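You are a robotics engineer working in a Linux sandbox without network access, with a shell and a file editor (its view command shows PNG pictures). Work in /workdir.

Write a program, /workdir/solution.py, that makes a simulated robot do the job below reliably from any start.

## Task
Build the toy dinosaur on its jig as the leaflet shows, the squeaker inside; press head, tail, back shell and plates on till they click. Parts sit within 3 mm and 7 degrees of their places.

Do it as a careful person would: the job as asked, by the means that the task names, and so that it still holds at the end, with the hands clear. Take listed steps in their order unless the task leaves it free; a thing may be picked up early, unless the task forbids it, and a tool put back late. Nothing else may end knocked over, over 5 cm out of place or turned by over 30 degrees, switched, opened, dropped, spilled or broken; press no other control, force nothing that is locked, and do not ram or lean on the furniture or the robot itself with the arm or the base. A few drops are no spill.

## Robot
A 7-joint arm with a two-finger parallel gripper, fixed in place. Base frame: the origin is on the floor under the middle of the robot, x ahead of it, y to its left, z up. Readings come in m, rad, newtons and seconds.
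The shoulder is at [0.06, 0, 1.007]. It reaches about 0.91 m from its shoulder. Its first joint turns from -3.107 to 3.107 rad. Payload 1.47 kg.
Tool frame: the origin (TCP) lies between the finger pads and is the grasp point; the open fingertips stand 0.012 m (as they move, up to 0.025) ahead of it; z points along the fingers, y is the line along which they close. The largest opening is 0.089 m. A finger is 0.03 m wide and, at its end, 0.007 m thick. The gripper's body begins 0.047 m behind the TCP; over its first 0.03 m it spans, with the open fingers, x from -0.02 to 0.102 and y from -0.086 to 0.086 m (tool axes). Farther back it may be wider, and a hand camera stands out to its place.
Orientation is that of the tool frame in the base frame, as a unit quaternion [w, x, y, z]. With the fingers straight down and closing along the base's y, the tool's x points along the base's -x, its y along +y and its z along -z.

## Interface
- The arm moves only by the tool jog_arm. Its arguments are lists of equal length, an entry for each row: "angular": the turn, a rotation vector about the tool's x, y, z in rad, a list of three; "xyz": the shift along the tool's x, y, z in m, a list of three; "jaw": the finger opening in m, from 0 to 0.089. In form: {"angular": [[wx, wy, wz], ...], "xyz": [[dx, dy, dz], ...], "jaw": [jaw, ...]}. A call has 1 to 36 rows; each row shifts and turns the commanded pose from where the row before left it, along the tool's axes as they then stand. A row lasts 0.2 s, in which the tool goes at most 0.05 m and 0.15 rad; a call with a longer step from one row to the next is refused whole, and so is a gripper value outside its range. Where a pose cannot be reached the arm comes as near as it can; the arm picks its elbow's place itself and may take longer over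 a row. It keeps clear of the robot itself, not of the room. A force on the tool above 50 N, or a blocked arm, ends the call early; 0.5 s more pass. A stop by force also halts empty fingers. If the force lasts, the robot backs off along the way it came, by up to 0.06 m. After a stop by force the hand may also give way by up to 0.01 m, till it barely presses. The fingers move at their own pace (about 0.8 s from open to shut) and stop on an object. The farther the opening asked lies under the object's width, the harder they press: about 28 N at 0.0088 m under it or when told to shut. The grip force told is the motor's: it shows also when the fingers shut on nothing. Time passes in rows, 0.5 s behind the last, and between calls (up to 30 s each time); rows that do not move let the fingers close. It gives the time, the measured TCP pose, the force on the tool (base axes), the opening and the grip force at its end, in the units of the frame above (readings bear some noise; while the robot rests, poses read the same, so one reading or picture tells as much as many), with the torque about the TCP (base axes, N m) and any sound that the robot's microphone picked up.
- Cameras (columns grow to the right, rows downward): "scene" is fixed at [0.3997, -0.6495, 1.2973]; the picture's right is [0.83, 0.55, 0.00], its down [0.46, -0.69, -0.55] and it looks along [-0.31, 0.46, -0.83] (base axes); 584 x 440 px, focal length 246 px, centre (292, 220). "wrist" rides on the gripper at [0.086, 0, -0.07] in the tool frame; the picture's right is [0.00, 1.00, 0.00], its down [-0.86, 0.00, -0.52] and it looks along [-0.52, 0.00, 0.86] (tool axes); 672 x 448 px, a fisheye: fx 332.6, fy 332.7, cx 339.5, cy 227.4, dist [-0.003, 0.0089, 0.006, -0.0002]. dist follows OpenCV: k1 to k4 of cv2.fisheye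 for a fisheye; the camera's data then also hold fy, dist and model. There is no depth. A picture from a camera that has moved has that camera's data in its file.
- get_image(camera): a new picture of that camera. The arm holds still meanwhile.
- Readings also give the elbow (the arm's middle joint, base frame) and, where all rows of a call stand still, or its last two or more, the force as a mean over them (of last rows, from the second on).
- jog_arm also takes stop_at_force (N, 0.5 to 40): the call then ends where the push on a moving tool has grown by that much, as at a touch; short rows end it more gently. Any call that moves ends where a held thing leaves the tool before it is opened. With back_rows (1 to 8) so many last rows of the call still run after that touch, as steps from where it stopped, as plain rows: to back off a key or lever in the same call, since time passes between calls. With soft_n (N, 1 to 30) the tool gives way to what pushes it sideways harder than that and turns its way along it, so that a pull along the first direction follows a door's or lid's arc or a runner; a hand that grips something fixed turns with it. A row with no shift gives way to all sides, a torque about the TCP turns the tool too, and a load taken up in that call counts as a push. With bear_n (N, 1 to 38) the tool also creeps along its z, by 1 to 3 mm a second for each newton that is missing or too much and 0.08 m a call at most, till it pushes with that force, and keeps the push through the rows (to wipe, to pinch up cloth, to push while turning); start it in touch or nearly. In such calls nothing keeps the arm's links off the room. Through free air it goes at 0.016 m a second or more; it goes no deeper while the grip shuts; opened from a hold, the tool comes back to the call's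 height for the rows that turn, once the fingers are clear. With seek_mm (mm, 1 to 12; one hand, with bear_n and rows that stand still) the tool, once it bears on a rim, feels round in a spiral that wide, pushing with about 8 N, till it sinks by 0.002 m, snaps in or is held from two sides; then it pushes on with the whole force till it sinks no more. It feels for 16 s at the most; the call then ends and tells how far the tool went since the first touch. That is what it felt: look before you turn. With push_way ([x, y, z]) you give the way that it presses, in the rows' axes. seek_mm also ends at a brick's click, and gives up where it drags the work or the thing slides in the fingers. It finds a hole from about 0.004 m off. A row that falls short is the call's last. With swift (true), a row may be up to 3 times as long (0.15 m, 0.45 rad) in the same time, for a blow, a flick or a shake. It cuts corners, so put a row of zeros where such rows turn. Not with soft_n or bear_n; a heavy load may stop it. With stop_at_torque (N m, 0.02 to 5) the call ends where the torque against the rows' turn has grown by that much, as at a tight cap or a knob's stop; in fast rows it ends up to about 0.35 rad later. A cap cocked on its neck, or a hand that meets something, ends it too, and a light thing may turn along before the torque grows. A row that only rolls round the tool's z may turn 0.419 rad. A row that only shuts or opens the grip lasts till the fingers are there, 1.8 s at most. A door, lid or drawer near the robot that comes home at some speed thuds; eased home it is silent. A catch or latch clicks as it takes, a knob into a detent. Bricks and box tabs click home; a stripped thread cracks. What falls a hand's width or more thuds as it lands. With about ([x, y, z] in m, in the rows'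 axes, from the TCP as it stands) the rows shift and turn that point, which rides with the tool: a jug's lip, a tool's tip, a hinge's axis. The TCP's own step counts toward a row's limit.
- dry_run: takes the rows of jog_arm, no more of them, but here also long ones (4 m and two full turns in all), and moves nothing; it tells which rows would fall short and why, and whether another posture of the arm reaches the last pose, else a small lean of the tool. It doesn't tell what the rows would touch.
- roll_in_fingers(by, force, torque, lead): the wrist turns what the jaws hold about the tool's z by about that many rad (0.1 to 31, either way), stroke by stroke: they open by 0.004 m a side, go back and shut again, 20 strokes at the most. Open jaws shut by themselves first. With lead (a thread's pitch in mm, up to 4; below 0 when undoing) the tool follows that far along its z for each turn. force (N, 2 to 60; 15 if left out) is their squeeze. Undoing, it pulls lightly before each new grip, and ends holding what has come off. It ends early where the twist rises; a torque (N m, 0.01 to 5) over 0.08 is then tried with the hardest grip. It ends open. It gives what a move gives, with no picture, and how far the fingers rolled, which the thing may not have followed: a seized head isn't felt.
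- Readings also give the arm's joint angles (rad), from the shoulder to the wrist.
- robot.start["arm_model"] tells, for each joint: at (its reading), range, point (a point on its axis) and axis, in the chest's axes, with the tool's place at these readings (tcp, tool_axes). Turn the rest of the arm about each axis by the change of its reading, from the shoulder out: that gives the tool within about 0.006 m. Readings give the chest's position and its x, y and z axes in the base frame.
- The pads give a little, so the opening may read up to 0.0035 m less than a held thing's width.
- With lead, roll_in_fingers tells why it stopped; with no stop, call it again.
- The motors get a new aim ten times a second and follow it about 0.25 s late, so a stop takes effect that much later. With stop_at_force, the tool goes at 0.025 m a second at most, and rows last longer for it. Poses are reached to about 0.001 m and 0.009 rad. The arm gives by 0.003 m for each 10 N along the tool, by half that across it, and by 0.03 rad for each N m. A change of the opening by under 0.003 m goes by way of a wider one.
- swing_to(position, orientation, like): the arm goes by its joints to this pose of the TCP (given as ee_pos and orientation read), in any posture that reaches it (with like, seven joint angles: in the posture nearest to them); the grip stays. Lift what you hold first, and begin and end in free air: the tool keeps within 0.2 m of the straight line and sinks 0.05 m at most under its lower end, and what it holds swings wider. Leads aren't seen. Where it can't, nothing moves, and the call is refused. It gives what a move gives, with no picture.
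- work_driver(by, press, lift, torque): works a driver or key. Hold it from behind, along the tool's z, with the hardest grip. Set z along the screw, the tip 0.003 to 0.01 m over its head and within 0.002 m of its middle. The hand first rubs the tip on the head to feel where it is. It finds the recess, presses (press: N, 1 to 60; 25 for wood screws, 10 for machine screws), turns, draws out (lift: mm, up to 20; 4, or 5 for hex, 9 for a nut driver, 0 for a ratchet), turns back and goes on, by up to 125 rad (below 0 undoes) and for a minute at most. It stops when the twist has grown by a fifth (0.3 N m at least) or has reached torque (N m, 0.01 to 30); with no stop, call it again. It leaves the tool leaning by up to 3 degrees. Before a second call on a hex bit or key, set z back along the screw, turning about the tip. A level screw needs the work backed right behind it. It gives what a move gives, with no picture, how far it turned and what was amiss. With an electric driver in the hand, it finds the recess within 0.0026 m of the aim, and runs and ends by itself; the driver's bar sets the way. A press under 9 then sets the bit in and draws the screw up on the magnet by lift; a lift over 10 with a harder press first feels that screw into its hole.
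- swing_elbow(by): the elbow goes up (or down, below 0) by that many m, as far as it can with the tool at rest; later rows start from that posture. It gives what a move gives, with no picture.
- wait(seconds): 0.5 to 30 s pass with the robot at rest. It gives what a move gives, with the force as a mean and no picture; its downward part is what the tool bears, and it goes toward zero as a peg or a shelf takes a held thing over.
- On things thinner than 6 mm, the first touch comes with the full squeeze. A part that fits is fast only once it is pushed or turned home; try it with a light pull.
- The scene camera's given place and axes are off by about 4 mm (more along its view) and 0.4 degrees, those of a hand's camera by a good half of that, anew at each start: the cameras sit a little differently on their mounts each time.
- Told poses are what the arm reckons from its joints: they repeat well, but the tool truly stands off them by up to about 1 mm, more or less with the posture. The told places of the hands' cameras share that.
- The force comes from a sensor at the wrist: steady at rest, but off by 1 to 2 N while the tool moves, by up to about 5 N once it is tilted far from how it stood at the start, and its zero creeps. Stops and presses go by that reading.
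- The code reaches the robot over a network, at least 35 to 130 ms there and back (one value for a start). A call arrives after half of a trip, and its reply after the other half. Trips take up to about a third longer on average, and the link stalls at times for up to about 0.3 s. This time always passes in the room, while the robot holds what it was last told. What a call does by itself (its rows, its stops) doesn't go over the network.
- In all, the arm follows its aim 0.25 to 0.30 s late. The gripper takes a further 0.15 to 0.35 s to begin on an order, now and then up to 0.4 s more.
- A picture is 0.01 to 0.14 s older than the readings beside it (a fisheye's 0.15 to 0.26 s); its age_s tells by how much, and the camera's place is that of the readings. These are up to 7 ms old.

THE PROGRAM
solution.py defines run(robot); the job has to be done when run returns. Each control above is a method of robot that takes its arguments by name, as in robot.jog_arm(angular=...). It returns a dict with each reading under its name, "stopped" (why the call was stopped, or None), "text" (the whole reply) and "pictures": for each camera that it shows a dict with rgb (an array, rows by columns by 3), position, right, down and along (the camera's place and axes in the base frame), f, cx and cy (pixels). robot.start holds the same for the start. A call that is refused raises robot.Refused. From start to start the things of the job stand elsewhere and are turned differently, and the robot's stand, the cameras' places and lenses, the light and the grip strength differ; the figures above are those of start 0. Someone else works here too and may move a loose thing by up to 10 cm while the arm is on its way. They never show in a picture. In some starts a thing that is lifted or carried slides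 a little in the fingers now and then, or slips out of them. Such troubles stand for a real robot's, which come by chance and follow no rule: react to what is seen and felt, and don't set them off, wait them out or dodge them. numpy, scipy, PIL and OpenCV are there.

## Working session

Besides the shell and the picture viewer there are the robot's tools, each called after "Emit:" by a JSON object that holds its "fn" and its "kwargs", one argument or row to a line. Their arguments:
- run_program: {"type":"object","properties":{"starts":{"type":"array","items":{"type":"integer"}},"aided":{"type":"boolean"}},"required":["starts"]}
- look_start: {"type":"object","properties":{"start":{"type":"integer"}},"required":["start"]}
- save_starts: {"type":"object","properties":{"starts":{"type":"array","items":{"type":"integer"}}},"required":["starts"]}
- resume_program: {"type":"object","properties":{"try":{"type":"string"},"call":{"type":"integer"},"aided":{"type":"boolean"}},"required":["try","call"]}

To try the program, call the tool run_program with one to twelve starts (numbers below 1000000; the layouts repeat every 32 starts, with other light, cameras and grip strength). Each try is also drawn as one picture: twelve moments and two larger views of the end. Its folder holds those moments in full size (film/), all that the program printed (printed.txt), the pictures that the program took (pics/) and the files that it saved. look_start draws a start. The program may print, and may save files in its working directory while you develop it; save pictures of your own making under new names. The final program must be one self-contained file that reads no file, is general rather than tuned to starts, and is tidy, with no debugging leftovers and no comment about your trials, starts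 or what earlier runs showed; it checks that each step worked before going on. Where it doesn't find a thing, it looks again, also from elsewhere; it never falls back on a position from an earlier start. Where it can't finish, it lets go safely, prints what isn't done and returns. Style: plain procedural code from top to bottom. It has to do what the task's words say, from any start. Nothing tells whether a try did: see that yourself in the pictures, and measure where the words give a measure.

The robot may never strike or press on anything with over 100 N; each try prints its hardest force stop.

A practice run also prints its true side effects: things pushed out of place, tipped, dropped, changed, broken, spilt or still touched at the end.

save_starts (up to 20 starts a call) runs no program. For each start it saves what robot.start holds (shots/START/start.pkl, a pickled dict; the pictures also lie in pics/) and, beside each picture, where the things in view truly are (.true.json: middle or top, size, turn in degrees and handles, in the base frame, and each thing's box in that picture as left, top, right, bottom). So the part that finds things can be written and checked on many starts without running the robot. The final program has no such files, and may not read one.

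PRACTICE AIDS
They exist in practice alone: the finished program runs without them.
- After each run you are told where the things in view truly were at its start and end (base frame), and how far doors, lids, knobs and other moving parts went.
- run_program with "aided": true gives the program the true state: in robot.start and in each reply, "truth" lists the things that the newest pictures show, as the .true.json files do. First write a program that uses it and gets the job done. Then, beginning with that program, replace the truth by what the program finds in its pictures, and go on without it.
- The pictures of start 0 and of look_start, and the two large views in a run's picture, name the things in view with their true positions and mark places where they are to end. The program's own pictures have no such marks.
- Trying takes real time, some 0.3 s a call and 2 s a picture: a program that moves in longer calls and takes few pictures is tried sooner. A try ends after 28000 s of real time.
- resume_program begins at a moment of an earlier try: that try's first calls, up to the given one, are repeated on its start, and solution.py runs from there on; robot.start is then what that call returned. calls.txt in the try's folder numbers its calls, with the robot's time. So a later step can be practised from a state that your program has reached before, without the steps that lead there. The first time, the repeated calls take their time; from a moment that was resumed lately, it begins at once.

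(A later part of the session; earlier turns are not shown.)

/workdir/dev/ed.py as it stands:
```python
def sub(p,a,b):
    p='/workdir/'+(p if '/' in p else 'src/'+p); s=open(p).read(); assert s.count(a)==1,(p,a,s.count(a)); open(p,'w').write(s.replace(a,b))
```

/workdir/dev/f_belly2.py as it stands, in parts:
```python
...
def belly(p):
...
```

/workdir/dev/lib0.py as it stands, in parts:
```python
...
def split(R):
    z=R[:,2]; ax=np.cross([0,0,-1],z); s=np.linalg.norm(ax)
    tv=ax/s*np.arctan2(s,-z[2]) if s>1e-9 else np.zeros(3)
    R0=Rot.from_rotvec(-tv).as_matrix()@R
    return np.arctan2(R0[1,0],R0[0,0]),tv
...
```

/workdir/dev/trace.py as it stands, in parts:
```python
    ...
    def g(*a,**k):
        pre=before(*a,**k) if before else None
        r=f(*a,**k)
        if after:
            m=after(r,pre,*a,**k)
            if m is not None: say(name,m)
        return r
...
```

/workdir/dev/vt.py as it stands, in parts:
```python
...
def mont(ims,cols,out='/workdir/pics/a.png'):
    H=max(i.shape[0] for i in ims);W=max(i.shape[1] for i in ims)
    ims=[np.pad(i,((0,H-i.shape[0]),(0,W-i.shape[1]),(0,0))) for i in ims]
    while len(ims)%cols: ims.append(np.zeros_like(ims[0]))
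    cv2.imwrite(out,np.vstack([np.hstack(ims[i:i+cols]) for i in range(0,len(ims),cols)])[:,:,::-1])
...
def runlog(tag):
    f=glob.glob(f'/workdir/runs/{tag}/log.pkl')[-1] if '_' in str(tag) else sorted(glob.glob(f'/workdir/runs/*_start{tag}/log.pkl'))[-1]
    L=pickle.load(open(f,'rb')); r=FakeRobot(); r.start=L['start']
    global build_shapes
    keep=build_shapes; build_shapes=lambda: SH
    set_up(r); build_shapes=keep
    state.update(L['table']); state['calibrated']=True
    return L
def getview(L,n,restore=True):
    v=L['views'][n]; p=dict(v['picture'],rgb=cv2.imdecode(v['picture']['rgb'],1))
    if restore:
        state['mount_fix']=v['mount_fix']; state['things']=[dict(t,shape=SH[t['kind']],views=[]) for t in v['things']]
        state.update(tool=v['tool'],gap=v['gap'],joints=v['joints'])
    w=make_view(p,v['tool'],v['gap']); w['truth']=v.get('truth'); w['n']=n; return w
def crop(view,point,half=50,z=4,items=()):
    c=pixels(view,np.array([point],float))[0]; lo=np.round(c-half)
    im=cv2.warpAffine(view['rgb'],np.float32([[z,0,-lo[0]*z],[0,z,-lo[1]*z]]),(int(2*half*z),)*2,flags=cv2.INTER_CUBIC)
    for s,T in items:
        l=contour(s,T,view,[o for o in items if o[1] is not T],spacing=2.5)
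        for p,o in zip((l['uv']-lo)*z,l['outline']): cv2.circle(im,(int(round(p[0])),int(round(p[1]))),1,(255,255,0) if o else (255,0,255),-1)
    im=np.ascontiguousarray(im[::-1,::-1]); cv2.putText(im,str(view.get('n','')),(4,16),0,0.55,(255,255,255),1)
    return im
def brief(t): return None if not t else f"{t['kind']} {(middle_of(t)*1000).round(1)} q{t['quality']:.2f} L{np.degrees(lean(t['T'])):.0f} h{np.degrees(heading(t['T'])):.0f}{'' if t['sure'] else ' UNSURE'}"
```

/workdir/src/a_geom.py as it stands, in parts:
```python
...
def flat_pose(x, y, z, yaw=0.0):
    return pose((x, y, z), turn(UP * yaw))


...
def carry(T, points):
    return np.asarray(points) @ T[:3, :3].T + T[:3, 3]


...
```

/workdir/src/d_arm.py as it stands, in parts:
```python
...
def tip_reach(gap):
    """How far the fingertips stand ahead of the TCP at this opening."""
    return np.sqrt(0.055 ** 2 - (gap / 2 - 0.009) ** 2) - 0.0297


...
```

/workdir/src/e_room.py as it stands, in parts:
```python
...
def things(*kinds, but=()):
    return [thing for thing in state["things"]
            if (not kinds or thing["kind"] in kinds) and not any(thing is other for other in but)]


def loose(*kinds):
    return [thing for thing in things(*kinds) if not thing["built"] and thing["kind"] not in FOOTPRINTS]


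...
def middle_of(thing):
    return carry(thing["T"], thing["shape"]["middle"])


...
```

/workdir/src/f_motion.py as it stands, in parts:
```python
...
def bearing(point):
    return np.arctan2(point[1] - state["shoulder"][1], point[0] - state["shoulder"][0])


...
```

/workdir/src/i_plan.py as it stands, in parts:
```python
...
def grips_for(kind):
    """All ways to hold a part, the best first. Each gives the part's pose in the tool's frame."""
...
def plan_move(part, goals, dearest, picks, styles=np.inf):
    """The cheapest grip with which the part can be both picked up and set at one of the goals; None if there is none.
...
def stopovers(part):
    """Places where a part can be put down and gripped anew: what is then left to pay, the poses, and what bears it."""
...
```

```bash
cd /workdir
cat > dev/an.py <<'E'
import sys,re,glob
def odd(l):
    w=l.split(); f=w[3] if len(w)>3 else ''
    q=re.search(r' q([0-9.]+) ',l)
    if f in('overview','calibrate'): return f=='overview' and int(w[2][1:])>6 or 'False' in l
    if f=='HEARD': return w[4]!='snap'
    if f=='inspect': return 'None' in l or 'UNSURE' in l or 'views 2' not in l or 'truth' not in l or re.search(r'truth [a-z]',l) or float(q.group(1))<0.62
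    if f=='plan_step': return 'NONE' in l or 'RAIL' in l or 'STAGE' in l or float(re.search(r' c([0-9.]+)\(',l).group(1))>3
    if f=='come_down': return 'FAILED' in l
    if f=='pick_up': return 'False' in l
    if f=='aim':
        v=[[float(x) for x in g.split()] for g in re.findall(r'\[([^\]]*)\]',l)]
        return 'None' in l or float(q.group(1))<0.5 or max(map(abs,v[0]))>3.5 or max(map(abs,v[1]))>5 or max(map(abs,v[-1]))>2 or (len(v)==4 and max(map(abs,v[2][:2]))>3)
    if f=='set_in': return 'FAILED' in l or l.count('3N')>1
    if f=='press': return 'False' in l or 'plate' in l
    if f=='sits': return 'home' not in l
    return True
run=sys.argv[1]
for s in sys.argv[2:]:
    lines=open(glob.glob(f'/workdir/runs/{run}_start{s}/trace.txt')[0]).read().splitlines(); print('==',s); last=None; cur=''; shown=''
    for l in lines:
        if ' plan_step ' in l: cur=l
        if odd(l):
            k=' '.join(l.split()[3:])
            if cur and cur!=shown and l!=cur and 'inspect' not in l: print('  (',' '.join(cur.split()[4:]),')')
            if 'inspect' not in l: shown=cur
            if k!=last: print(re.sub(r'\[ ','[',re.sub(r' +',' ',l))[:170])
            last=k
E
python3 dev/an.py 022 0 4 18 24 25 3
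```

```text
== 0
547s c406 v78 plan_step small plate c4.6(p0.1 q1.4) y2.5 s0 d2 t15/15 m7
  ( medium plate c1.0(p0.5 q0.2) y0 s6 d7 t0/0 m7 )
631s c463 v88 STOPPED stopped in row 1: the held thing left the tool; the commanded pose is now the measured one
635s c467 v89 aim hand q0.70 [-0.5 0.2 0.5] [-0.3 -0.1 0.1] truth [-0.7 -0.9 -1.6] L0 goal None
635s c467 v89 deliver FAILED gap 0.0
638s c468 v89 give_up lost_at [0.4 -0.2 0.8]
  ( large plate c0.6(p0.2 q0.0) y0 s6 d9 t0/0 m7 )
762s c566 v110 overview 
775s c574 v112 plan_step medium plate c8.6(p0.1 q5.5) y0 s3 d3 t2/75 m7
837s c624 v117 HEARD pop
844s c630 v117 set_in ok short 1.9 F[-0.3, 0.5, 2.1] 3N:5.1 5N:0.1 3N:6.3 5N:0.0 3N:6.3 5N:0.0 3N:6.2 5N:0.1 3N:6.2 5N:0.0 3N:6.4 5N:0.9 3N:7.2 5N:5.7 8N:0.0
857s c640 v117 press medium plate True 3N:11.8
  ( small plate c1.1(p0.4 q0.3) y0 s-6 d5 t15/15 m7 )
924s c693 v128 sits large plate near [-0.3 -0.2 2.9] 0.5
933s c700 v130 END cpu 131.999321431 [('medium plate', 1)]
== 4
  ( leg c0.9(p0.5 q0.3) y0 s0 d8 t9/15 m7 )
130s c65 v15 set_in ok short 1.8 F[-0.1, 0.5, -0.1] 3N:5.5 5N:0.5 3N:8.3 5N:0.2 8N:0.4
  ( leg c0.1(p0.1 q0.1) y0 s0 d8 t1/0 m7 )
169s c95 v20 STOPPED the held thing left the tool; the commanded pose is now the measured one
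169s c95 v20 travel FAILED miss 0.8 goal [423.1 -238.1 840.4] j [-0.6 0.1 0. 2.3 -0. 0.7 -0.1] at [-0.6 0.1 0. 2.3 -0. 0.7 -0.1]
169s c95 v20 deliver FAILED gap 0.0
172s c96 v20 give_up lost_at [0.4 -0.2 0.8]
  ( leg c0.1(p0.0 q0.0) y0 s0 d8 t0/0 m7 )
216s c132 v26 set_in ok short -0.9 F[-0.1, 0.1, 0.6] 3N:6.8 5N:0.1 3N:8.1 5N:2.7
296s c189 v38 inspect teal [405.4 -343.8 752.3] r0.07 -> leg [405.2 -343.9 751.5] q0.77 L90 h36 views 3 truth [0.2 -0.9 0.5] L92
296s c189 v38 plan_step leg c5.8(p0.9 q2.5) y0 s-8 d3 t45/45 m7
465s c314 v61 plan_step head c4.2(p0.9 q0.2) y2 s0 d3 t15/15 m5
501s c336 v64 set_in FAILED short -3.0 F[2.7, -0.5, 1.9] 3N:17.4 5N:3.2!
501s c336 v64 deliver FAILED gap 28.1
517s c348 v66 give_up lost_at [0.4 -0.2 0.8]
892s c636 v119 plan_step small plate c5.6(p0.8 q3.0) y0 s0 d2 t45/45 m7
950s c676 v126 END cpu 174.939959917 [('leg', 1), ('head', 1)]
== 18
  ( leg c0.1(p0.1 q0.0) y0 s0 d8 t1/0 m7 )
167s c104 v22 set_in ok short 1.4 F[0.5, -0.5, 1.4] 3N:6.3 5N:-0.2 3N:4.8 5N:4.0 8N:-0.1
522s c377 v72 plan_step back STAGE0 c8.4(p1.2 q0.2) y4 s0 d5 t8/8 m7
666s c484 v90 plan_step medium plate STAGE90 c19.5(p0.6 q0.5) y2.5 s-8 d2 t0/0 m7
703s c510 v94 plan_step medium plate RAIL c14.0(p4.8 q0.4) y2.5 s-12 d2 t60/30 m7
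716s c516 v95 has_stayed True [0.2 1. 0.7]
731s c526 v96 aim hand q0.79 [-1. -0.8 1.6] [-0. 2. -0.2] truth [-0. 1.1 1. ] L0 goal [2.6 1.2 0.9]
747s c540 v98 set_in ok short -0.3 F[-0.4, -0.3, -0.2] 3N:6.1 5N:0.0 3N:15.5
907s c662 v121 plan_step small plate STAGE90 c20.6(p1.0 q0.4) y2.5 s12 d2 t0/0 m7
944s c688 v125 plan_step small plate RAIL c12.8(p3.0 q0.9) y2.5 s-12 d2 t60/30 m7
974s c709 v127 aim hand q0.74 [-0. -0.6 2. ] [-0.2 6.5 0.2] truth [-0.6 0.5 0.3] L1 goal [0.1 -0.2 -0.2]
990s c723 v129 set_in ok short -0.3 F[-0.5, 0.1, 0.2] 3N:6.5 5N:0.3 3N:15.5
  ( small plate c1.9(p0.2 q0.4) y0 s6 d2 t0/0 m7 )
1053s c771 v138 END cpu 147.634668858 [('back', 0.5), ('medium plate', 1.0), ('small plate', 1.0)]
== 24
  ( leg c0.0(p0.0 q0.0) y0 s0 d8 t1/0 m7 )
177s c112 v26 has_stayed False [0. 0. 0.]
177s c112 v26 pick_up False gap 36.7/22.5
441s c322 v65 plan_step tail STAGE0 c11.7(p3.9 q0.2) y4 s-3 d2 t10/10 m3
464s c331 v66 come_down FAILED at 3.2
466s c333 v66 pick_up False gap 20.7/15.2
479s c342 v68 plan_step tail STAGE0 c11.4(p3.6 q0.2) y4 s-3 d2 t10/10 m3
808s c577 v111 plan_step medium plate c5.3(p1.4 q1.5) y0 s-8 d5 t60/60 m7
878s c620 v118 plan_step small plate c3.3(p0.5 q1.8) y0 s6 d4 t30/30 m7
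946s c661 v125 sits small plate near [-0.4 0.4 2.2] 0.4
953s c667 v127 sits small plate near [-2.4 -0.3 2.2] -1.0
964s c674 v129 END cpu 152.608216619 [('leg', 1), ('tail', 1.5)]
== 25
75s c34 v11 plan_step leg c4.4(p2.0 q0.3) y0 s-8 d3 t65/30 m7
442s c318 v62 plan_step tail STAGE0 c17.9(p6.7 q2.7) y4 s8 d2 t31/31 m3
  ( large plate c0.8(p0.5 q0.0) y0 s6 d9 t0/0 m7 )
706s c517 v97 has_stayed True [0.5 0.3 1.3]
750s c550 v103 plan_step medium plate c5.1(p1.1 q1.6) y0 s-8 d5 t60/60 m7
  ( small plate c0.8(p0.1 q0.3) y0 s-6 d5 t15/15 m7 )
868s c634 v117 sits small plate near [0.1 0.1 3.1] 1.6
874s c640 v119 sits small plate near [-1.2 0.5 2.3] 1.2
887s c647 v119 press small plate False 3N:12.1 6N:0.0 9N:-0.1
898s c655 v121 END cpu 143.737513182 [('tail', 0.5)]
== 3
  ( leg c0.1(p0.1 q0.0) y0 s0 d8 t1/0 m7 )
105s c53 v14 aim hand q0.75 [0.2 0.3 -0.4] [-0. 0.1 -0. ] truth [-0.3 -0.4 0.3] L1 goal None
105s c53 v14 set_in FAILED short 16.1 F[-0.8, -1.4, 10.2]
105s c53 v14 deliver FAILED gap 0.0
106s c54 v14 STOPPED stopped in row 2: the held thing left the tool; the commanded pose is now the measured one
109s c55 v14 give_up lost_at [0.4 0.3 0.8]
  ( leg c0.1(p0.0 q0.0) y0 s0 d8 t0/0 m7 )
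148s c88 v20 aim hand q0.35 [0. -0. 0.] [0. -0. 0.] truth [-0.3 -1.1 11.2] L0 goal [0.3 0.1 0.3]
167s c107 v21 aim hand q0.36 [0.8 -0.2 9. ] [-0. -1.4 -0. ] truth [-0. -0.3 1.4] L1 goal [-0.3 0.1 -0.1]
173s c111 v21 set_in ok short 2.3 F[-0.3, -0.3, 1.4] 3N:1.3 5N:1.4 3N:0.1 5N:0.0 3N:-0.2 5N:0.0 3N:-0.3 5N:0.1 3N:-0.3 5N:-0.3 3N:6.1 5N:0.0 8N:0.0
184s c121 v23 sits leg away [0. 0. 0.] 0.0
254s c139 v29 inspect teal [397.4 275. 766.9] r0.07 -> leg [397.3 275.2 766.8] q0.47 L0 h0 UNSURE views 4 truth [-0.7 -0.8 -1.2] L0
  ( leg c0.1(p0.1 q0.0) y0 s0 d8 t0/0 m7 )
299s c153 v31 aim hand q0.36 [0.1 0.3 1. ] [0.5 -0.4 0. ] truth [0.3 -0.2 -2.7] L7 goal [-0.3 0.3 -0. ]
305s c158 v32 aim hand q0.36 [-3.7 -0. 2.6] [0.9 11. -0.6] truth [-2.7 -2.9 -5.1] L7 goal [-0. -0.3 0.3]
315s c165 v32 HEARD thud
323s c172 v34 sits leg near [0.5 3.9 4. ] 0.0
333s c178 v34 press leg False 3N:10.6 6N:5.0
  ( leg c0.2(p0.0 q0.2) y0 s0 d8 t0/0 m7 )
405s c232 v46 has_stayed True [0.3 -0.4 1.3]
472s c282 v57 inspect teal [397.4 275. 766.9] r0.16 -> None views 
498s c298 v62 overview 
550s c316 v67 inspect teal [667.5 -58.7 755. ] r0.17 -> None views 
574s c325 v70 inspect teal [501.6 107.3 755. ] r0.17 -> None views 
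608s c334 v73 inspect teal [335.7 273.2 755. ] r0.17 -> None views 
633s c343 v76 inspect teal [169.8 439.1 755. ] r0.17 -> None views 
658s c353 v79 inspect teal [3.8 605. 755. ] r0.17 -> None views 
682s c363 v82 inspect teal [875.6 149.4 755. ] r0.17 -> None views 
700s c372 v85 inspect teal [709.7 315.3 755. ] r0.17 -> None views 
736s c390 v91 look_at NO VIEW [1083.7 357.5 755. ]
736s c390 v91 inspect teal [1083.7 357.5 755. ] r0.17 -> None views 
757s c400 v94 inspect teal [917.7 523.4 755. ] r0.17 -> None views 
757s c400 v94 look_at NO VIEW [751.8 689.3 755. ]
757s c400 v94 inspect teal [751.8 689.3 755. ] r0.17 -> None views 
772s c412 v97 inspect teal [585.9 855.2 755. ] r0.17 -> None views 
772s c412 v97 look_at NO VIEW [420. 1021.2 755. ]
772s c412 v97 inspect teal [420. 1021.2 755. ] r0.17 -> None views 
776s c414 v97 END cpu 299.421185124 [('leg', 2), ('leg', 8)]
```

```bash
cd /workdir && python3 dev/an.py 022 5 8 28 13 | grep -v "r0.17" | cut -c1-150
```

```text
== 5
  ( leg c0.1(p0.0 q0.0) y0 s0 d8 t0/0 m7 )
197s c123 v26 STOPPED stopped in row 1: the held thing left the tool; the commanded pose is now the measured one
199s c126 v27 aim hand q0.79 [0.4 -0.2 -0.4] [-0.2 0.1 -0. ] truth [0.4 1.4 1. ] L1 goal None
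199s c126 v27 deliver FAILED gap 0.0
202s c127 v27 give_up lost_at [0.4 0.3 0.8]
  ( belly c0.1(p0.1 q0.1) y0 s0 d9 t3/0 m7 )
331s c222 v46 has_stayed True [-0.8 -0.1 0.9]
  ( squeaker c0.1(p0.1 q0.1) y0 s0 d6 t13/0 m7 )
392s c266 v53 STOPPED stopped in row 1: the held thing left the tool; the commanded pose is now the measured one
392s c266 v53 travel FAILED miss 324.1 goal [427.1 294.5 864.7] j [0.7 0.1 0. 2.2 -0. 0.8 -0.1] at [0.3 1. 0. 0.9 -0.1 1.4 0.1]
392s c266 v53 deliver FAILED gap 0.0
396s c268 v53 give_up lost_at [0.7 0.2 0.8]
416s c282 v56 inspect black [619.1 722.3 753. ] r0.07 -> None views 
452s c294 v60 inspect black [464.4 282.9 750.1] r0.07 -> squeaker [464.9 283.9 763.7] q0.48 L0 h-15 UNSURE views 4 truth leg[-1.1 0.9 -4.3] L0
489s c306 v64 inspect black [417.3 252.9 768.3] r0.07 -> squeaker [428.2 257.5 774.9] q0.49 L46 h-87 UNSURE views 4 truth leg[-10.8 1.5 6.9] L0
489s c306 v64 plan_step squeaker NONE
553s c318 v68 inspect black [464.9 283.9 763.7] r0.07 -> squeaker [461.8 284.8 757.4] q0.50 L45 h91 UNSURE views 4 truth leg[-4.2 1.8 -10.6] L0
553s c318 v68 plan_step squeaker NONE
597s c327 v71 inspect black [454.2 256.4 759.9] r0.07 -> None views 
639s c339 v75 inspect black [454.2 256.4 759.9] r0.07 -> squeaker [440.4 249.6 763. ] q0.51 L0 h-9 UNSURE views 4 truth leg[1.4 -6.4 -5. ] L0
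639s c339 v75 plan_step squeaker NONE
688s c348 v78 inspect black [460.9 295.3 770.4] r0.07 -> None views 
715s c360 v82 inspect black [451.9 304.3 770.6] r0.07 -> squeaker [462.6 283.8 755. ] q0.53 L45 h-24 UNSURE views 4 truth leg[-3.4 0.8 -13. ] L0
754s c372 v86 inspect black [412.1 329.1 750.6] r0.07 -> squeaker [415.4 327.1 763.2] q0.55 L92 h13 views 4 truth leg[0.4 -1.9 -4.8] L0
754s c372 v86 plan_step squeaker NONE
791s c384 v90 inspect black [436.5 325.6 752.9] r0.07 -> squeaker [420.8 330. 759.3] q0.63 L171 h21 UNSURE views 4 truth leg[5.8 1. -8.7] L0
791s c384 v90 plan_step squeaker NONE
815s c396 v94 inspect black [341.2 318.7 752.9] r0.07 -> squeaker [392.8 306.1 751.9] q0.49 L32 h23 UNSURE views 4 truth leg[-0.2 -0.9 -16.1] L0
815s c396 v94 plan_step squeaker NONE
835s c405 v97 inspect black [162.5 872.3 757.4] r0.07 -> None views 
861s c417 v101 inspect black [392.8 306.1 751.9] r0.07 -> squeaker [385.4 317.1 774.7] q0.56 L30 h-143 UNSURE views 4 truth leg[-7.6 10.1 6.7] L0
861s c417 v101 plan_step squeaker NONE
894s c418 v101 END cpu 442.030918161 [('leg', 1), ('squeaker', 8)]
== 8
84s c38 v12 inspect teal [634.4 -16. 751.9] r0.07 -> leg [635. -14.9 750.9] q0.83 L90 h132 views 3 truth [0. 0.1 -0.1] L92
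84s c38 v12 plan_step leg c5.8(p3.5 q0.3) y0 s-8 d3 t60/30 m3
171s c85 v20 inspect teal [551. 67.4 751.9] r0.07 -> leg [551.4 66.7 750.7] q0.88 L93 h133 views 3 truth [0.4 -0.3 -0.3] L93
171s c85 v20 plan_step leg c6.1(p0.9 q2.5) y0 s-10 d3 t48/45 m7
232s c111 v23 aim hand q0.83 [7.7 0.1 7.8] [-0.2 -0. 0.2] truth [0.2 0. -11.2] L1 goal [-0.1 0.1 0.3]
235s c113 v23 set_in FAILED short -4.6 F[-0.3, -0.1, 0.4] 3N:14.6!
235s c113 v23 deliver FAILED gap 21.5
242s c120 v25 aim hand q0.35 [-0. -0. 0.] [-0. 0. -0.] truth [0.4 1.6 -10.8] L1 goal [0. 0. 0.]
253s c126 v25 give_up lost_at None
  ( squeaker c0.1(p0.1 q0.0) y0 s0 d6 t0/0 m7 )
493s c304 v58 pick_up False gap 40.0/25.8
740s c488 v94 plan_step small plate c6.3(p0.3 q2.1) y2.5 s-8 d2 t30/30 m7
780s c516 v97 travel NOROUTE
780s c516 v97 press small plate False
  ( small plate c0.8(p0.1 q0.4) y0 s6 d5 t15/15 m7 )
964s c653 v123 HEARD thud
964s c653 v123 STOPPED the held thing left the tool; the commanded pose is now the measured one
964s c653 v123 travel FAILED miss 225.5 goal [523.8 362.3 922. ] j [0.7 0.6 0. 1.4 -0.2 1.4 2.3] at [0.6 0.6 -0.1 1.5 -0.2 0.9 1.1]
964s c653 v123 deliver FAILED gap 0.0
967s c654 v123 give_up lost_at [0.6 0.3 0.8]
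977s c661 v125 plan_step small plate NONE
1026s c699 v137 END cpu 165.544914516 [('leg', 1), ('squeaker', 1), ('small plate', 8)]
== 28
  ( tail c1.5(p0.1 q1.1) y0 s-6 d5 t0/0 m7 )
486s c331 v63 STOPPED the held thing left the tool; the commanded pose is now the measured one
486s c331 v63 travel FAILED miss 101.6 goal [391.4 156. 866.8] j [0.4 -0.2 0. 2.6 -0. 0.8 0.3] at [0.5 -0. -0. 2.3 0. 0.8 -0.1]
486s c331 v63 deliver FAILED gap 0.0
489s c332 v63 give_up lost_at [0.4 0.2 0.8]
510s c348 v68 inspect teal [402.1 173.7 755.1] r0.16 -> None views 
528s c364 v73 overview 
  ( back c0.6(p0.0 q0.1) y0 s0 d4 t0/0 m7 )
643s c439 v87 aim hand q0.75 [0.5 0.2 3.9] [1.5 -0.2 0.1] truth [0.7 -0.5 3.4] L1 goal [-0.2 0.6 0.3]
683s c464 v93 plan_step small plate c8.8(p2.0 q1.5) y2.5 s-12 d2 t45/45 m7
855s c581 v114 plan_step medium plate STAGE90 c20.2(p1.8 q0.6) y2.5 s0 d2 t0/0 m7
897s c608 v118 plan_step medium plate NONE
  ( small plate c2.2(p1.3 q0.7) y0 s0 d5 t30/30 m7 )
1017s c687 v139 sits small plate near [0.6 -0.1 2.6] 1.2
1028s c693 v139 HEARD pop
1028s c694 v139 press small plate False 3N:10.8 6N:-0.1 9N:0.0
1039s c702 v141 END cpu 180.44785875 [('tail', 1), ('medium plate', 8.5)]
== 13
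443s c313 v62 plan_step tail STAGE0 c4.1(p0.4 q0.0) y0 s8 d5 t0/0 m7
483s c340 v66 plan_step tail STAGE0 c4.0(p0.3 q0.0) y0 s8 d5 t0/0 m7
520s c367 v70 plan_step tail STAGE0 c4.2(p0.6 q0.0) y0 s8 d5 t0/0 m5
558s c394 v74 plan_step tail STAGE0 c4.1(p0.4 q0.0) y0 s8 d5 t0/0 m7
595s c421 v78 plan_step tail STAGE0 c4.2(p0.6 q0.0) y0 s8 d5 t0/0 m5
634s c448 v82 plan_step tail STAGE0 c3.9(p0.3 q0.0) y0 s8 d5 t0/0 m7
673s c475 v86 plan_step tail STAGE0 c3.9(p0.2 q0.0) y0 s8 d5 t0/0 m7
712s c502 v90 plan_step tail STAGE0 c4.2(p0.6 q0.0) y0 s8 d5 t0/0 m5
750s c529 v94 plan_step tail STAGE0 c4.0(p0.3 q0.0) y0 s8 d5 t0/0 m7
789s c556 v98 plan_step tail STAGE0 c3.9(p0.2 q0.0) y0 s8 d5 t0/0 m7
828s c583 v102 plan_step tail STAGE0 c3.8(p0.1 q0.0) y0 s8 d5 t0/0 m7
867s c610 v106 plan_step tail STAGE0 c3.9(p0.2 q0.0) y0 s8 d5 t0/0 m7
944s c664 v114 plan_step tail STAGE0 c3.9(p0.3 q0.0) y0 s8 d5 t0/0 m7
983s c691 v118 plan_step tail STAGE0 c3.8(p0.1 q0.0) y0 s8 d5 t0/0 m7
1056s c740 v124 END cpu 168.819928303 [('tail', 8.0)]
```

```bash
cd /workdir && python3 dev/an.py 022 1 | grep -v "r0.17\|NO VIEW" | cut -c1-150 | head -42; python3 dev/an.py 022 29 | grep -v "r0.17\|NO VIEW" | cut -c1-150 | head -32
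```

```text
== 1
230s c151 v32 plan_step leg c3.1(p0.2 q1.0) y0 s8 d3 t11/30 m7
  ( head c2.3(p0.2 q0.0) y2 s0 d9 t0/0 m7 )
460s c294 v58 set_in FAILED short -3.8 F[-1.2, -0.1, 1.8] 3N:16.2 5N:5.9!
460s c294 v58 deliver FAILED gap 27.5
478s c306 v60 give_up lost_at None
481s c308 v60 travel FAILED miss 247.8 goal [114.3 459.1 864.9] j [1.5 0.1 0. 2.2 -0. 0.8 1.5] at [1.4 -0. 0.1 2. -0. 1.1 0.2]
483s c309 v60 travel FAILED miss 446.7 goal [113. 450.9 864.9] j [1.5 0.1 0. 2.3 -0. 0.8 2. ] at [1.4 0. 0.1 1.6 -0. 1.5 0.2]
485s c310 v60 travel FAILED miss 452.3 goal [94.1 438.5 864.4] j [1.5 -0.1 0. 2.6 -0. 0.3 0. ] at [1.5 0.5 0.1 0.4 -0.1 2.2 0.2]
486s c311 v60 travel FAILED miss 460.6 goal [102.3 436.7 864. ] j [1.5 -0.1 0. 2.6 0. 0.3 0.5] at [1.5 0.5 0.1 0.4 -0.1 2.2 0.2]
487s c312 v60 travel FAILED miss 645.1 goal [107.9 444.2 864.9] j [1.5 0.1 0. 2.3 -0. 0.8 2.5] at [1.5 0.5 0.1 0.4 -0.1 2.2 0.2]
488s c313 v60 travel FAILED miss 506.0 goal [108.6 431.4 862.3] j [1.5 -0.1 0. 2.6 0. 0.3 0.9] at [1.5 0.5 0.1 0.4 -0.1 2.2 0.2]
489s c314 v60 travel FAILED miss 547.7 goal [114.3 459.1 864.9] j [1.5 0.1 0. 2.2 -0. 0.8 1.5] at [1.5 0.4 0.1 0.4 -0.1 2.2 0.2]
490s c315 v60 travel FAILED miss 597.3 goal [113. 450.9 864.9] j [1.5 0.1 0. 2.3 -0. 0.8 2. ] at [1.5 0.5 0.1 0.4 -0.1 2.2 0.2]
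491s c316 v60 travel FAILED miss 648.7 goal [107.9 444.2 864.9] j [1.5 0.1 0. 2.3 -0. 0.8 2.5] at [1.5 0.5 0.1 0.4 -0.1 2.2 0.2]
492s c317 v60 travel FAILED miss 455.0 goal [94.1 438.5 864.4] j [1.5 -0.1 0. 2.6 -0. 0.3 0. ] at [1.5 0.4 0.1 0.4 -0.1 2.2 0.2]
493s c318 v60 travel FAILED miss 465.0 goal [102.3 436.7 864. ] j [1.5 -0.1 0. 2.6 0. 0.3 0.5] at [1.5 0.4 0.1 0.4 -0.1 2.2 0.2]
494s c319 v60 travel FAILED miss 510.3 goal [108.6 431.4 862.3] j [1.5 -0.1 0. 2.6 0. 0.3 0.9] at [1.5 0.5 0.1 0.4 -0.1 2.2 0.2]
495s c320 v60 travel FAILED miss 550.3 goal [114.3 459.1 864.9] j [1.5 0.1 0. 2.2 -0. 0.8 1.5] at [1.5 0.5 0.1 0.4 -0.1 2.2 0.2]
496s c321 v60 travel FAILED miss 601.3 goal [113. 450.9 864.9] j [1.5 0.1 0. 2.3 -0. 0.8 2. ] at [1.5 0.5 0.1 0.4 -0.1 2.3 0.2]
497s c322 v60 travel FAILED miss 651.4 goal [107.9 444.2 864.9] j [1.5 0.1 0. 2.3 -0. 0.8 2.5] at [1.5 0.5 0.1 0.4 -0.1 2.3 0.2]
498s c323 v60 travel FAILED miss 458.3 goal [94.1 438.5 864.4] j [1.5 -0.1 0. 2.6 -0. 0.3 0. ] at [1.5 0.5 0.1 0.4 -0.1 2.3 0.2]
499s c324 v60 travel FAILED miss 467.4 goal [102.3 436.7 864. ] j [1.5 -0.1 0. 2.6 0. 0.3 0.5] at [1.5 0.5 0.1 0.4 -0.1 2.3 0.2]
500s c325 v60 travel FAILED miss 512.8 goal [108.6 431.4 862.3] j [1.5 -0.1 0. 2.6 0. 0.3 0.9] at [1.5 0.5 0.1 0.4 -0.1 2.3 0.2]
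500s c326 v60 travel FAILED miss 553.1 goal [114.3 459.1 864.9] j [1.5 0.1 0. 2.2 -0. 0.8 1.5] at [1.5 0.5 0.1 0.4 -0.1 2.3 0.2]
501s c327 v60 travel FAILED miss 603.9 goal [113. 450.9 864.9] j [1.5 0.1 0. 2.3 -0. 0.8 2. ] at [1.5 0.4 0.1 0.5 -0. 2.2 0.2]
501s c327 v60 travel NOROUTE
501s c327 v60 inspect teal [97.5 457.5 762.8] r0.07 -> None views 
501s c327 v60 travel NOROUTE
501s c327 v60 travel NOROUTE
501s c327 v60 travel NOROUTE
501s c327 v60 travel NOROUTE
501s c327 v60 inspect teal [97.5 457.5 762.8] r0.07 -> None views 
  ( head c1.5(p0.1 q1.1) y0 s6 d5 t0/0 m7 )
555s c361 v68 refit FAILED belly
555s c361 v68 aim hand q0.74 [0.8 0.8 -1. ] [0.3 0.2 1.2] truth [-0.8 0.4 0.3] L0 goal None
555s c361 v68 deliver FAILED gap 18.0
572s c372 v70 give_up lost_at None
592s c389 v75 overview 
  ( head c1.4(p0.0 q1.1) y0 s6 d5 t0/0 m7 )
708s c441 v89 refit FAILED belly
708s c441 v89 aim hand q0.72 [1.1 0.9 -0.9] [0. 0.4 1.5] truth [-0.7 0.7 0.7] L0 goal None
== 29
80s c35 v11 plan_step leg c3.9(p1.8 q0.6) y0 s-6 d5 t45/45 m7
104s c39 v12 has_stayed False [0. 0. 0.]
104s c39 v12 pick_up False gap 36.3/22.5
116s c49 v15 inspect teal [575.2 -682.9 752.5] r0.07 -> None views 
  ( head c2.8(p0.0 q0.1) y2 s-3 d6 t0/0 m7 )
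488s c336 v70 set_in FAILED short -1.5 F[1.7, -0.2, 3.9] 3N:14.4 5N:4.6!
488s c336 v70 deliver FAILED gap 27.7
501s c347 v72 give_up lost_at None
543s c357 v75 inspect teal [492.5 -122.5 761.1] r0.07 -> None views 
612s c366 v78 inspect teal [492.5 -122.5 761.1] r0.16 -> None views 
663s c382 v83 overview 
718s c391 v86 inspect teal [490.5 -128.6 754.9] r0.07 -> None views 
  ( head c1.3(p0.0 q1.0) y0 s6 d5 t0/0 m7 )
820s c420 v95 has_stayed False [0. 0. 0.]
820s c420 v95 pick_up False gap 32.0/18.3
885s c433 v99 inspect teal [493.8 -109.9 755.5] r0.07 -> leg [527.9 -137.3 756.7] q0.50 L156 h-88 UNSURE views 4
955s c445 v103 inspect teal [493.8 -109.9 755.5] r0.16 -> leg [528.3 -137.3 753.6] q0.52 L165 h-9 UNSURE views 4
1000s c461 v108 overview 
1069s c473 v112 inspect teal [500.5 -128.9 754.9] r0.07 -> head [504.8 -127.4 763.2] q0.48 L173 h-20 UNSURE views 4 truth [-3.2 -0.4 -10.8] L31
1069s c473 v112 plan_step head NONE
1128s c485 v116 inspect teal [529.3 -138. 757.5] r0.07 -> leg [528.7 -136.7 756.9] q0.46 L163 h-105 UNSURE views 4
1180s c501 v121 overview 
1263s c513 v125 inspect teal [499.3 -125.2 754.6] r0.07 -> leg [528.4 -137.6 756.8] q0.48 L156 h-94 UNSURE views 4
1441s c556 v139 inspect teal [502. -123.8 759.8] r0.07 -> None views 
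  ( tail c2.2(p0.1 q1.2) y0 s6 d3 t15/15 m7 )
1645s c671 v169 STOPPED stopped in row 1: the held thing left the tool; the commanded pose is now the measured one
1649s c674 v170 aim hand q0.75 [0.3 0. -0.2] [0.1 -0. 0. ] truth [-1.2 -0.7 0.3] L10 goal None
1649s c674 v170 deliver FAILED gap 0.0
1652s c675 v170 give_up lost_at [0.4 -0.3 0.8]
1696s c688 v174 inspect teal [449.7 -277.4 755. ] r0.16 -> head [506. -127. 760.3] q0.49 L180 h-20 UNSURE views 3 truth [-2. 0. -13.7] L31
1726s c704 v179 overview 
```

```bash
cd /workdir && sed -n 3,22p runs/022_start3/trace.txt | cut -c1-160; cat > dev/t4.py <<'E'
exec(open('/workdir/dev/vt.py').read())
L=runlog(3); ims=[]
for n in (12,13,14,19,20,21,22,31):
    v=getview(L,n); it=[(t['shape'],t['T']) for t in things('leg') if np.linalg.norm(middle_of(t)-(.38,.29,.77))<0.08]
    ims.append(crop(v,(.385,.285,.78),105,1.5,it))
    print(n,[(np.round(x['centre'],3).tolist(),x['tilt']) for x in v['truth'] if 'leg' in x['name']])
mont(ims,4)
E
python3 dev/t4.py
```

```text
76s c34 v11 inspect teal [386.8 392.  756.6] r0.07 -> leg [387.4 389.2 753.3] q0.82 L1 h-53 views 2 truth [ 0.4 -0.8 -0.7] L0
76s c34 v11 plan_step leg c0.1(p0.1 q0.0) y0 s0 d8 t1/0 m7
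91s c41 v12 come_down floor 0.0 miss [ 0.1 -1.1  0.5]
95s c44 v12 pick_up True gap 22.4/22.5
99s c48 v13 aim hand q0.75 [ 0.2  0.3 -0.4] [-0.   0.1 -0. ] truth [-0.3 -0.4  0.3] L1 goal [0.1 0.4 0. ]
105s c53 v14 aim hand q0.75 [ 0.2  0.3 -0.4] [-0.   0.1 -0. ] truth [-0.3 -0.4  0.3] L1 goal None
105s c53 v14 set_in FAILED short 16.1 F[-0.8, -1.4, 10.2]
105s c53 v14 deliver FAILED gap 0.0
106s c54 v14 STOPPED stopped in row 2: the held thing left the tool; the commanded pose is now the measured one
109s c55 v14 give_up lost_at [0.4 0.3 0.8]
117s c62 v16 inspect teal [561.4 354.2 754. ] r0.07 -> leg [559.5 351.7 753.2] q0.83 L0 h5 views 2 truth [-0.5 -1.3 -0.8] L0
117s c62 v16 plan_step leg c0.1(p0.0 q0.0) y0 s0 d8 t0/0 m7
128s c69 v17 come_down floor 0.0 miss [-0.3  0.2  0.4]
132s c72 v17 pick_up True gap 22.4/22.5
135s c76 v18 aim hand q0.86 [ 0.6  0.4 -1.5] [ 0.2  1.  -0.1] truth [ 0.5 -0.9  0.3] L0 goal [-0.1 -0.1  0.1]
141s c81 v19 aim hand q0.82 [ 0.2  0.3 -0.6] [ 0.1 -4.4 -0. ] truth [ 0.2 -0.3  0.6] L5 goal [-0.2 -0.3  0.2]
148s c88 v20 aim hand q0.35 [ 0. -0.  0.] [ 0. -0.  0.] truth [-0.3 -1.1 11.2] L0 goal [0.3 0.1 0.3]
167s c107 v21 aim hand q0.36 [ 0.8 -0.2  9. ] [-0.  -1.4 -0. ] truth [-0.  -0.3  1.4] L1 goal [-0.3  0.1 -0.1]
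173s c111 v21 set_in ok short 2.3 F[-0.3, -0.3, 1.4] 3N:1.3 5N:1.4 3N:0.1 5N:0.0 3N:-0.2 5N:0.0 3N:-0.3 5N:0.1 3N:-0.3 5N:-0.3 3N:6.1 5N:0.0 8N:0.0
184s c121 v23 sits leg away [0. 0. 0.] 0.0
12 [([0.528, 0.099, 0.76], 0), ([0.56, 0.353, 0.754], 0), ([0.398, 0.275, 0.817], 1), ([0.469, 0.341, 0.754], 0)]
13 [([0.528, 0.099, 0.76], 0), ([0.56, 0.353, 0.754], 0), ([0.397, 0.277, 0.768], 0), ([0.469, 0.341, 0.754], 0)]
14 [([0.528, 0.099, 0.76], 0), ([0.56, 0.353, 0.754], 0), ([0.397, 0.276, 0.768], 0), ([0.469, 0.341, 0.754], 0)]
19 [([0.528, 0.099, 0.76], 0), ([0.395, 0.275, 0.797], 1), ([0.397, 0.276, 0.768], 0), ([0.469, 0.341, 0.754], 0)]
20 [([0.528, 0.099, 0.76], 0), ([0.396, 0.275, 0.796], 1), ([0.398, 0.276, 0.768], 1), ([0.469, 0.341, 0.754], 0)]
21 [([0.528, 0.099, 0.76], 0), ([0.392, 0.272, 0.796], 0), ([0.398, 0.276, 0.768], 0), ([0.469, 0.341, 0.754], 0)]
22 [([0.528, 0.099, 0.76], 0), ([0.392, 0.272, 0.796], 0), ([0.398, 0.276, 0.768], 0), ([0.469, 0.341, 0.754], 0)]
31 [([0.528, 0.099, 0.76], 0), ([0.392, 0.271, 0.81], 2), ([0.397, 0.276, 0.781], 7), ([0.469, 0.341, 0.754], 0)]
```

View /workdir/pics/a.png

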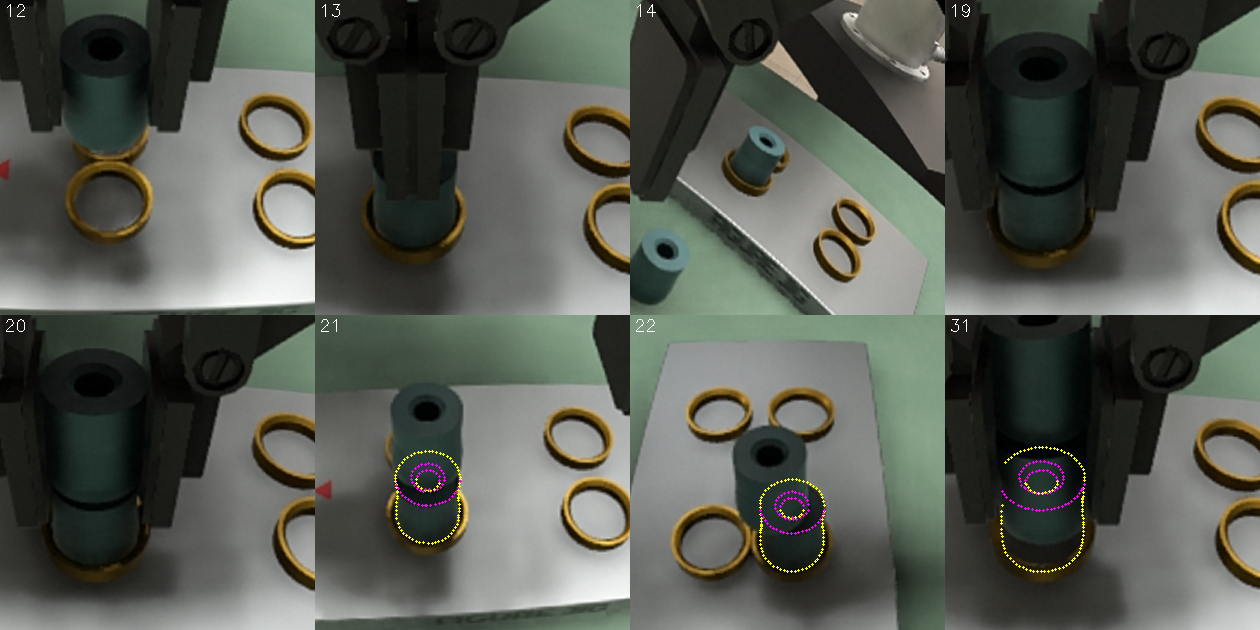

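```bash
cd /workdir && grep -n "v2[0-5] \|v5[5-9] " runs/022_start8/trace.txt | cut -c1-170 | head -16; cat > dev/t5.py <<'E'
exec(open('/workdir/dev/vt.py').read())
ims=[]
def tcp(v): return carry(v['tool'],[0,0,0.02])
L=runlog(8)
for n in (21,22,23,57):
    v=getview(L,n); ims.append(crop(v,tcp(v),105,1.5)); print(n,[(np.round(x['centre'],3).tolist(),x['tilt']) for x in v['truth'] if np.linalg.norm(tcp(v)-x['centre'])<0.12 and ('leg' in x['name'] or 'squ' in x['name'])],tcp(v))
L=runlog(0)
for n in (114,115,116,117):
    v=getview(L,n); ims.append(crop(v,(.41,-.19,.86),105,1.5))
mont(ims,4)
E
python3 dev/t5.py; grep -n "v11[2-9] " runs/022_start0/trace.txt | cut -c1-170
```

```text
11:171s c85 v20 inspect teal [551.   67.4 751.9] r0.07 -> leg [551.4  66.7 750.7] q0.88 L93 h133 views 3 truth [ 0.4 -0.3 -0.3] L93
12:171s c85 v20 plan_step leg c6.1(p0.9 q2.5) y0 s-10 d3 t48/45 m7
13:206s c97 v21 pick_up True gap 22.0/22.5
14:226s c106 v22 aim hand q0.94 [ 1.1 -0.4 -0.8] [ 0.3 -0.  -0.3] truth [ 0.8 -0.3 -0.9] L1 goal [ 0.1 -1.1  0.2]
15:232s c111 v23 aim hand q0.83 [7.7 0.1 7.8] [-0.2 -0.   0.2] truth [  0.2   0.  -11.2] L1 goal [-0.1  0.1  0.3]
16:235s c113 v23 set_in FAILED short -4.6 F[-0.3, -0.1, 0.4] 3N:14.6!
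17:235s c113 v23 deliver FAILED gap 21.5
18:242s c120 v25 aim hand q0.35 [-0. -0.  0.] [-0.  0. -0.] truth [  0.4   1.6 -10.8] L1 goal [0. 0. 0.]
19:253s c126 v25 give_up lost_at None
55:471s c287 v55 sits belly home [ 0.1 -0.3  0.1] -0.4
56:478s c293 v57 inspect black [649.4 -61.6 750.9] r0.07 -> squeaker [649.1 -61.1 751.2] q0.86 L0 h179 views 2 truth [ 0.1 -0.1 -0.8] L0
57:478s c293 v57 plan_step squeaker c0.1(p0.1 q0.0) y0 s0 d6 t0/0 m7
58:488s c300 v58 come_down floor 0.0 miss [-0.   0.5  0.3]
59:493s c304 v58 pick_up False gap 40.0/25.8
21 [([0.51, 0.272, 0.768], 0), ([0.541, 0.343, 0.828], 1)] [0.5475 0.337  0.8277]
22 [([0.51, 0.272, 0.768], 0), ([0.541, 0.342, 0.779], 1)] [0.547  0.3364 0.7794]
23 [([0.51, 0.272, 0.768], 0), ([0.541, 0.342, 0.829], 0)] [0.5472 0.3357 0.8294]
57 [([0.649, -0.061, 0.752], 0)] [ 0.6493 -0.0608  0.8078]
120:775s c574 v112 inspect red [ 609.3 -406.8  748.8] r0.07 -> medium plate [ 608.3 -405.2  747.8] q0.85 L76 h53 views 2 truth [-0.7 -2.2 -1.2] L76
121:775s c574 v112 plan_step medium plate c8.6(p0.1 q5.5) y0 s3 d3 t2/75 m7
122:790s c581 v113 come_down floor 0.0 miss [ 0.5 -0.4  1. ]
123:793s c584 v113 pick_up True gap 10.0/10.0
124:801s c591 v114 aim hand q0.69 [ 0.3 -0.  -1. ] [-0.1 -0.1 -0.1] truth [-0.3 -0.4 -1.5] L1 goal [-0.8 -0.4 -0.5]
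125:807s c596 v115 aim hand q0.70 [-0.3 -0.1 -0.5] [-0.1  0.8  0.1] truth [ 0.  -0.1 -1. ] L1 goal [ 0.1 -0.6  0.9]
126:814s c603 v116 aim hand q0.66 [ 0.4 -0.1 -0.2] [-0.1  0.1  0.1] truth [-0.9 -0.5 -1.3] L2 goal [ 0.1 -1.7  0.6]
127:834s c622 v117 aim hand q0.70 [ 0.2  0.1 -0. ] [ 0.2  0.  -0.3] truth [-0.7  0.5 -1.4] L1 goal [ 0.2 -0.1  0. ]
128:837s c624 v117 HEARD pop
129:844s c630 v117 set_in ok short 1.9 F[-0.3, 0.5, 2.1] 3N:5.1 5N:0.1 3N:6.3 5N:0.0 3N:6.3 5N:0.0 3N:6.2 5N:0.1 3N:6.2 5N:0.0 3N:6.4 5N:0.9 3N:7.2 5N:5.7 8N:0.0
130:856s c639 v117 HEARD snap
131:857s c640 v117 press medium plate True 3N:11.8
132:864s c647 v119 sits medium plate home [ 0.2  0.1 -0.9] -0.4
```

View /workdir/pics/a.png

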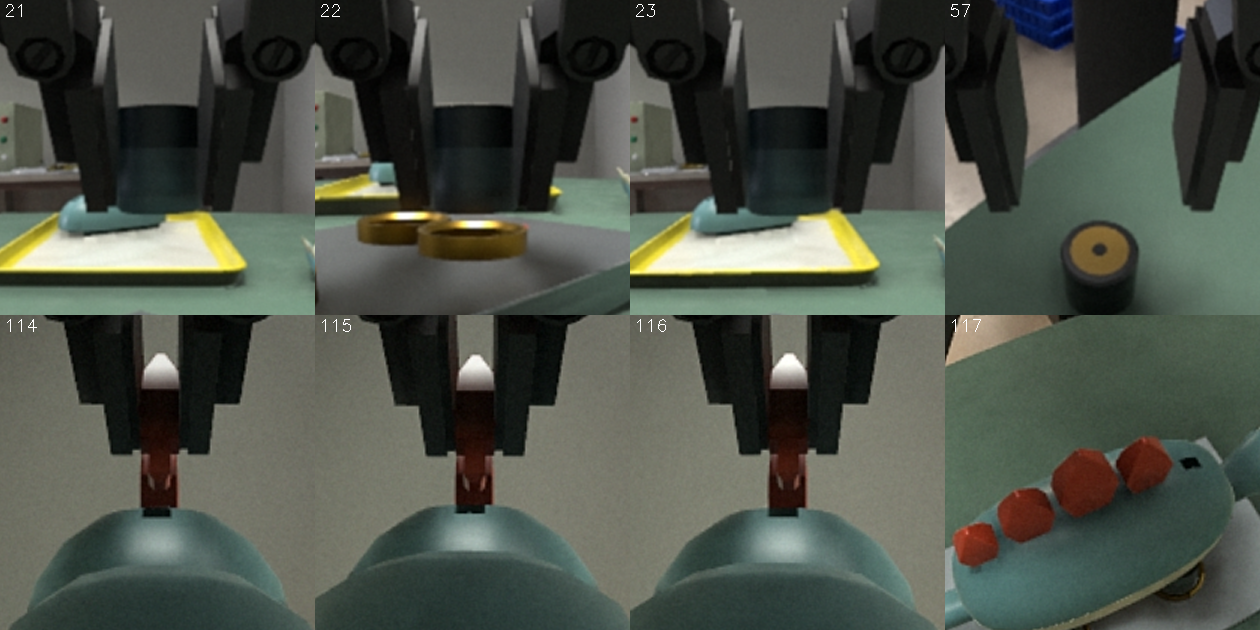

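```bash
cd /workdir && python3 - <<'E'
import glob,re,numpy as np,collections
S=collections.defaultdict(list); Q=collections.defaultdict(list); H=collections.defaultdict(list)
for f in glob.glob('runs/02[12]_*/trace.txt'):
    kind=None
    for l in open(f):
        m=re.search(r'sits (.*?) (home|near) \[(.*?)\]',l)
        if m: S[m.group(1)].append([float(x) for x in m.group(3).split()])
        m=re.search(r'plan_step (.*?) (RAIL|STAGE|c\d|NONE)',l)
        if m: kind=m.group(1)
        m=re.search(r'set_in ok short (\S+)',l)
        if m: H[kind].append(float(m.group(1)))
for k,v in S.items(): v=np.array(v); print(k,len(v),v.mean(0).round(1),v.std(0).round(1),'short',np.round([np.mean(H[k]),np.std(H[k])],1))
E
cat > dev/t6.py <<'E'
exec(open('/workdir/dev/vt.py').read())
def desc(p):
    if not p: return 'NONE'
    g=p['grip']; tl=lambda T:np.degrees(np.arccos(-T[2,2].clip(-1,1)))
    return f"c{p['cost']:.1f}(p{p['pick']['cost']:.1f} q{p['place']['cost']:.1f}) y{g['style']} s{g['pinch'][0]*1000:.0f} d{(tip_reach(g['width'])-g['pinch'][2])*1000:.0f} t{tl(p['pick']['tool']):.0f}/{tl(p['place']['tool']):.0f} m{(p['pick']['opening']-g['width'])*500:.0f}"
L=runlog(28); getview(L,118)
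part=min(loose(),key=lambda t:np.linalg.norm(middle_of(t)-(.512,.347,.745))); print(brief(part),part['T'][:3,:3].round(2),np.degrees(bearing(middle_of(part))))
picks={}
for left,poses,b in stopovers(part):
    t=time.time(); print(left,poses[0][:3,3],desc(plan_move(part,poses,30,picks)),round(time.time()-t,1))
G=grips_for(part['kind']); print([(G[n]['style'],round(np.degrees(np.arccos(-p['tool'][2,2]))),round(G[n]['pinch'][0]*1000)) for n,p in picks.items() if p][:40])
L=runlog(13); getview(L,70); part=loose('tail')[0]; belly=things('belly')[0]
goal=belly['T']@flat_pose(-.0363,0,.022,np.pi); print(desc(plan_move(part,[goal],30,{},3)))
E
python3 dev/t6.py
```

```text
leg 100 [0.  0.  0.8] [0.4 0.5 0.5] short [1.3 0.6]
belly 12 [-0.1 -0.2  0.4] [0.3 0.4 0.1] short [0.9 0.2]
squeaker 11 [0.  0.  0.1] [0.3 0.5 0.3] short [0.4 0.2]
head 17 [-0.1  0.2 -0.5] [0.2 0.4 0.3] short [3.7 2.3]
tail 16 [-0.   0.2  0.5] [0.2 0.3 0.5] short [2.3 1.5]
back 8 [ 0.2 -0.   0.3] [0.3 0.2 0.4] short [1.4 0.5]
small plate 32 [-0.4  0.1  1.5] [0.6 0.3 0.6] short [1.5 1. ]
medium plate 27 [-0.4  0.   0.7] [0.5 0.2 0.6] short [1.1 1.2]
large plate 15 [-0.5 -0.1  1. ] [0.4 0.2 0.8] short [0.7 0.9]
medium plate [512.5 347.3 744.2] q0.80 L90 h-86 [[ 0.06 -0.   -1.  ]
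 [-1.    0.   -0.06]
 [ 0.    1.   -0.  ]] 37.519775229103146
4 [0.6711 0.1344 0.748 ] NONE 1.8
7 [0.5125 0.3475 0.7401] NONE 0.1
[(2.5, 0, 0), (2.5, 0, 0), (2.5, 0, 3), (2.5, 0, -3), (2.5, 0, 3), (2.5, 0, -3), (6, 0, 0), (6, 0, 0), (6, 0, 3), (6, 0, -3), (6, 0, 3), (6, 0, -3), (2.5, 0, 6), (2.5, 0, -6), (2.5, 0, 6), (2.5, 0, -6), (6, 0, 6), (6, 0, -6), (6, 0, 6), (6, 0, -6), (2.5, 15, 12), (2.5, 15, -12), (2.5, 0, 8), (2.5, 0, -8), (2.5, 0, 8), (2.5, 0, -8), (6, 0, 8), (6, 0, -8), (6, 0, 8), (6, 0, -8), (2.5, 0, 10), (2.5, 0, -10), (2.5, 0, 10), (2.5, 0, -10), (6, 0, 10), (6, 0, -10), (6, 0, 10), (6, 0, -10), (2.5, 0, 12), (2.5, 0, -12)]
c4.3(p0.2 q2.0) y0 s10 d2 t15/15 m7
```

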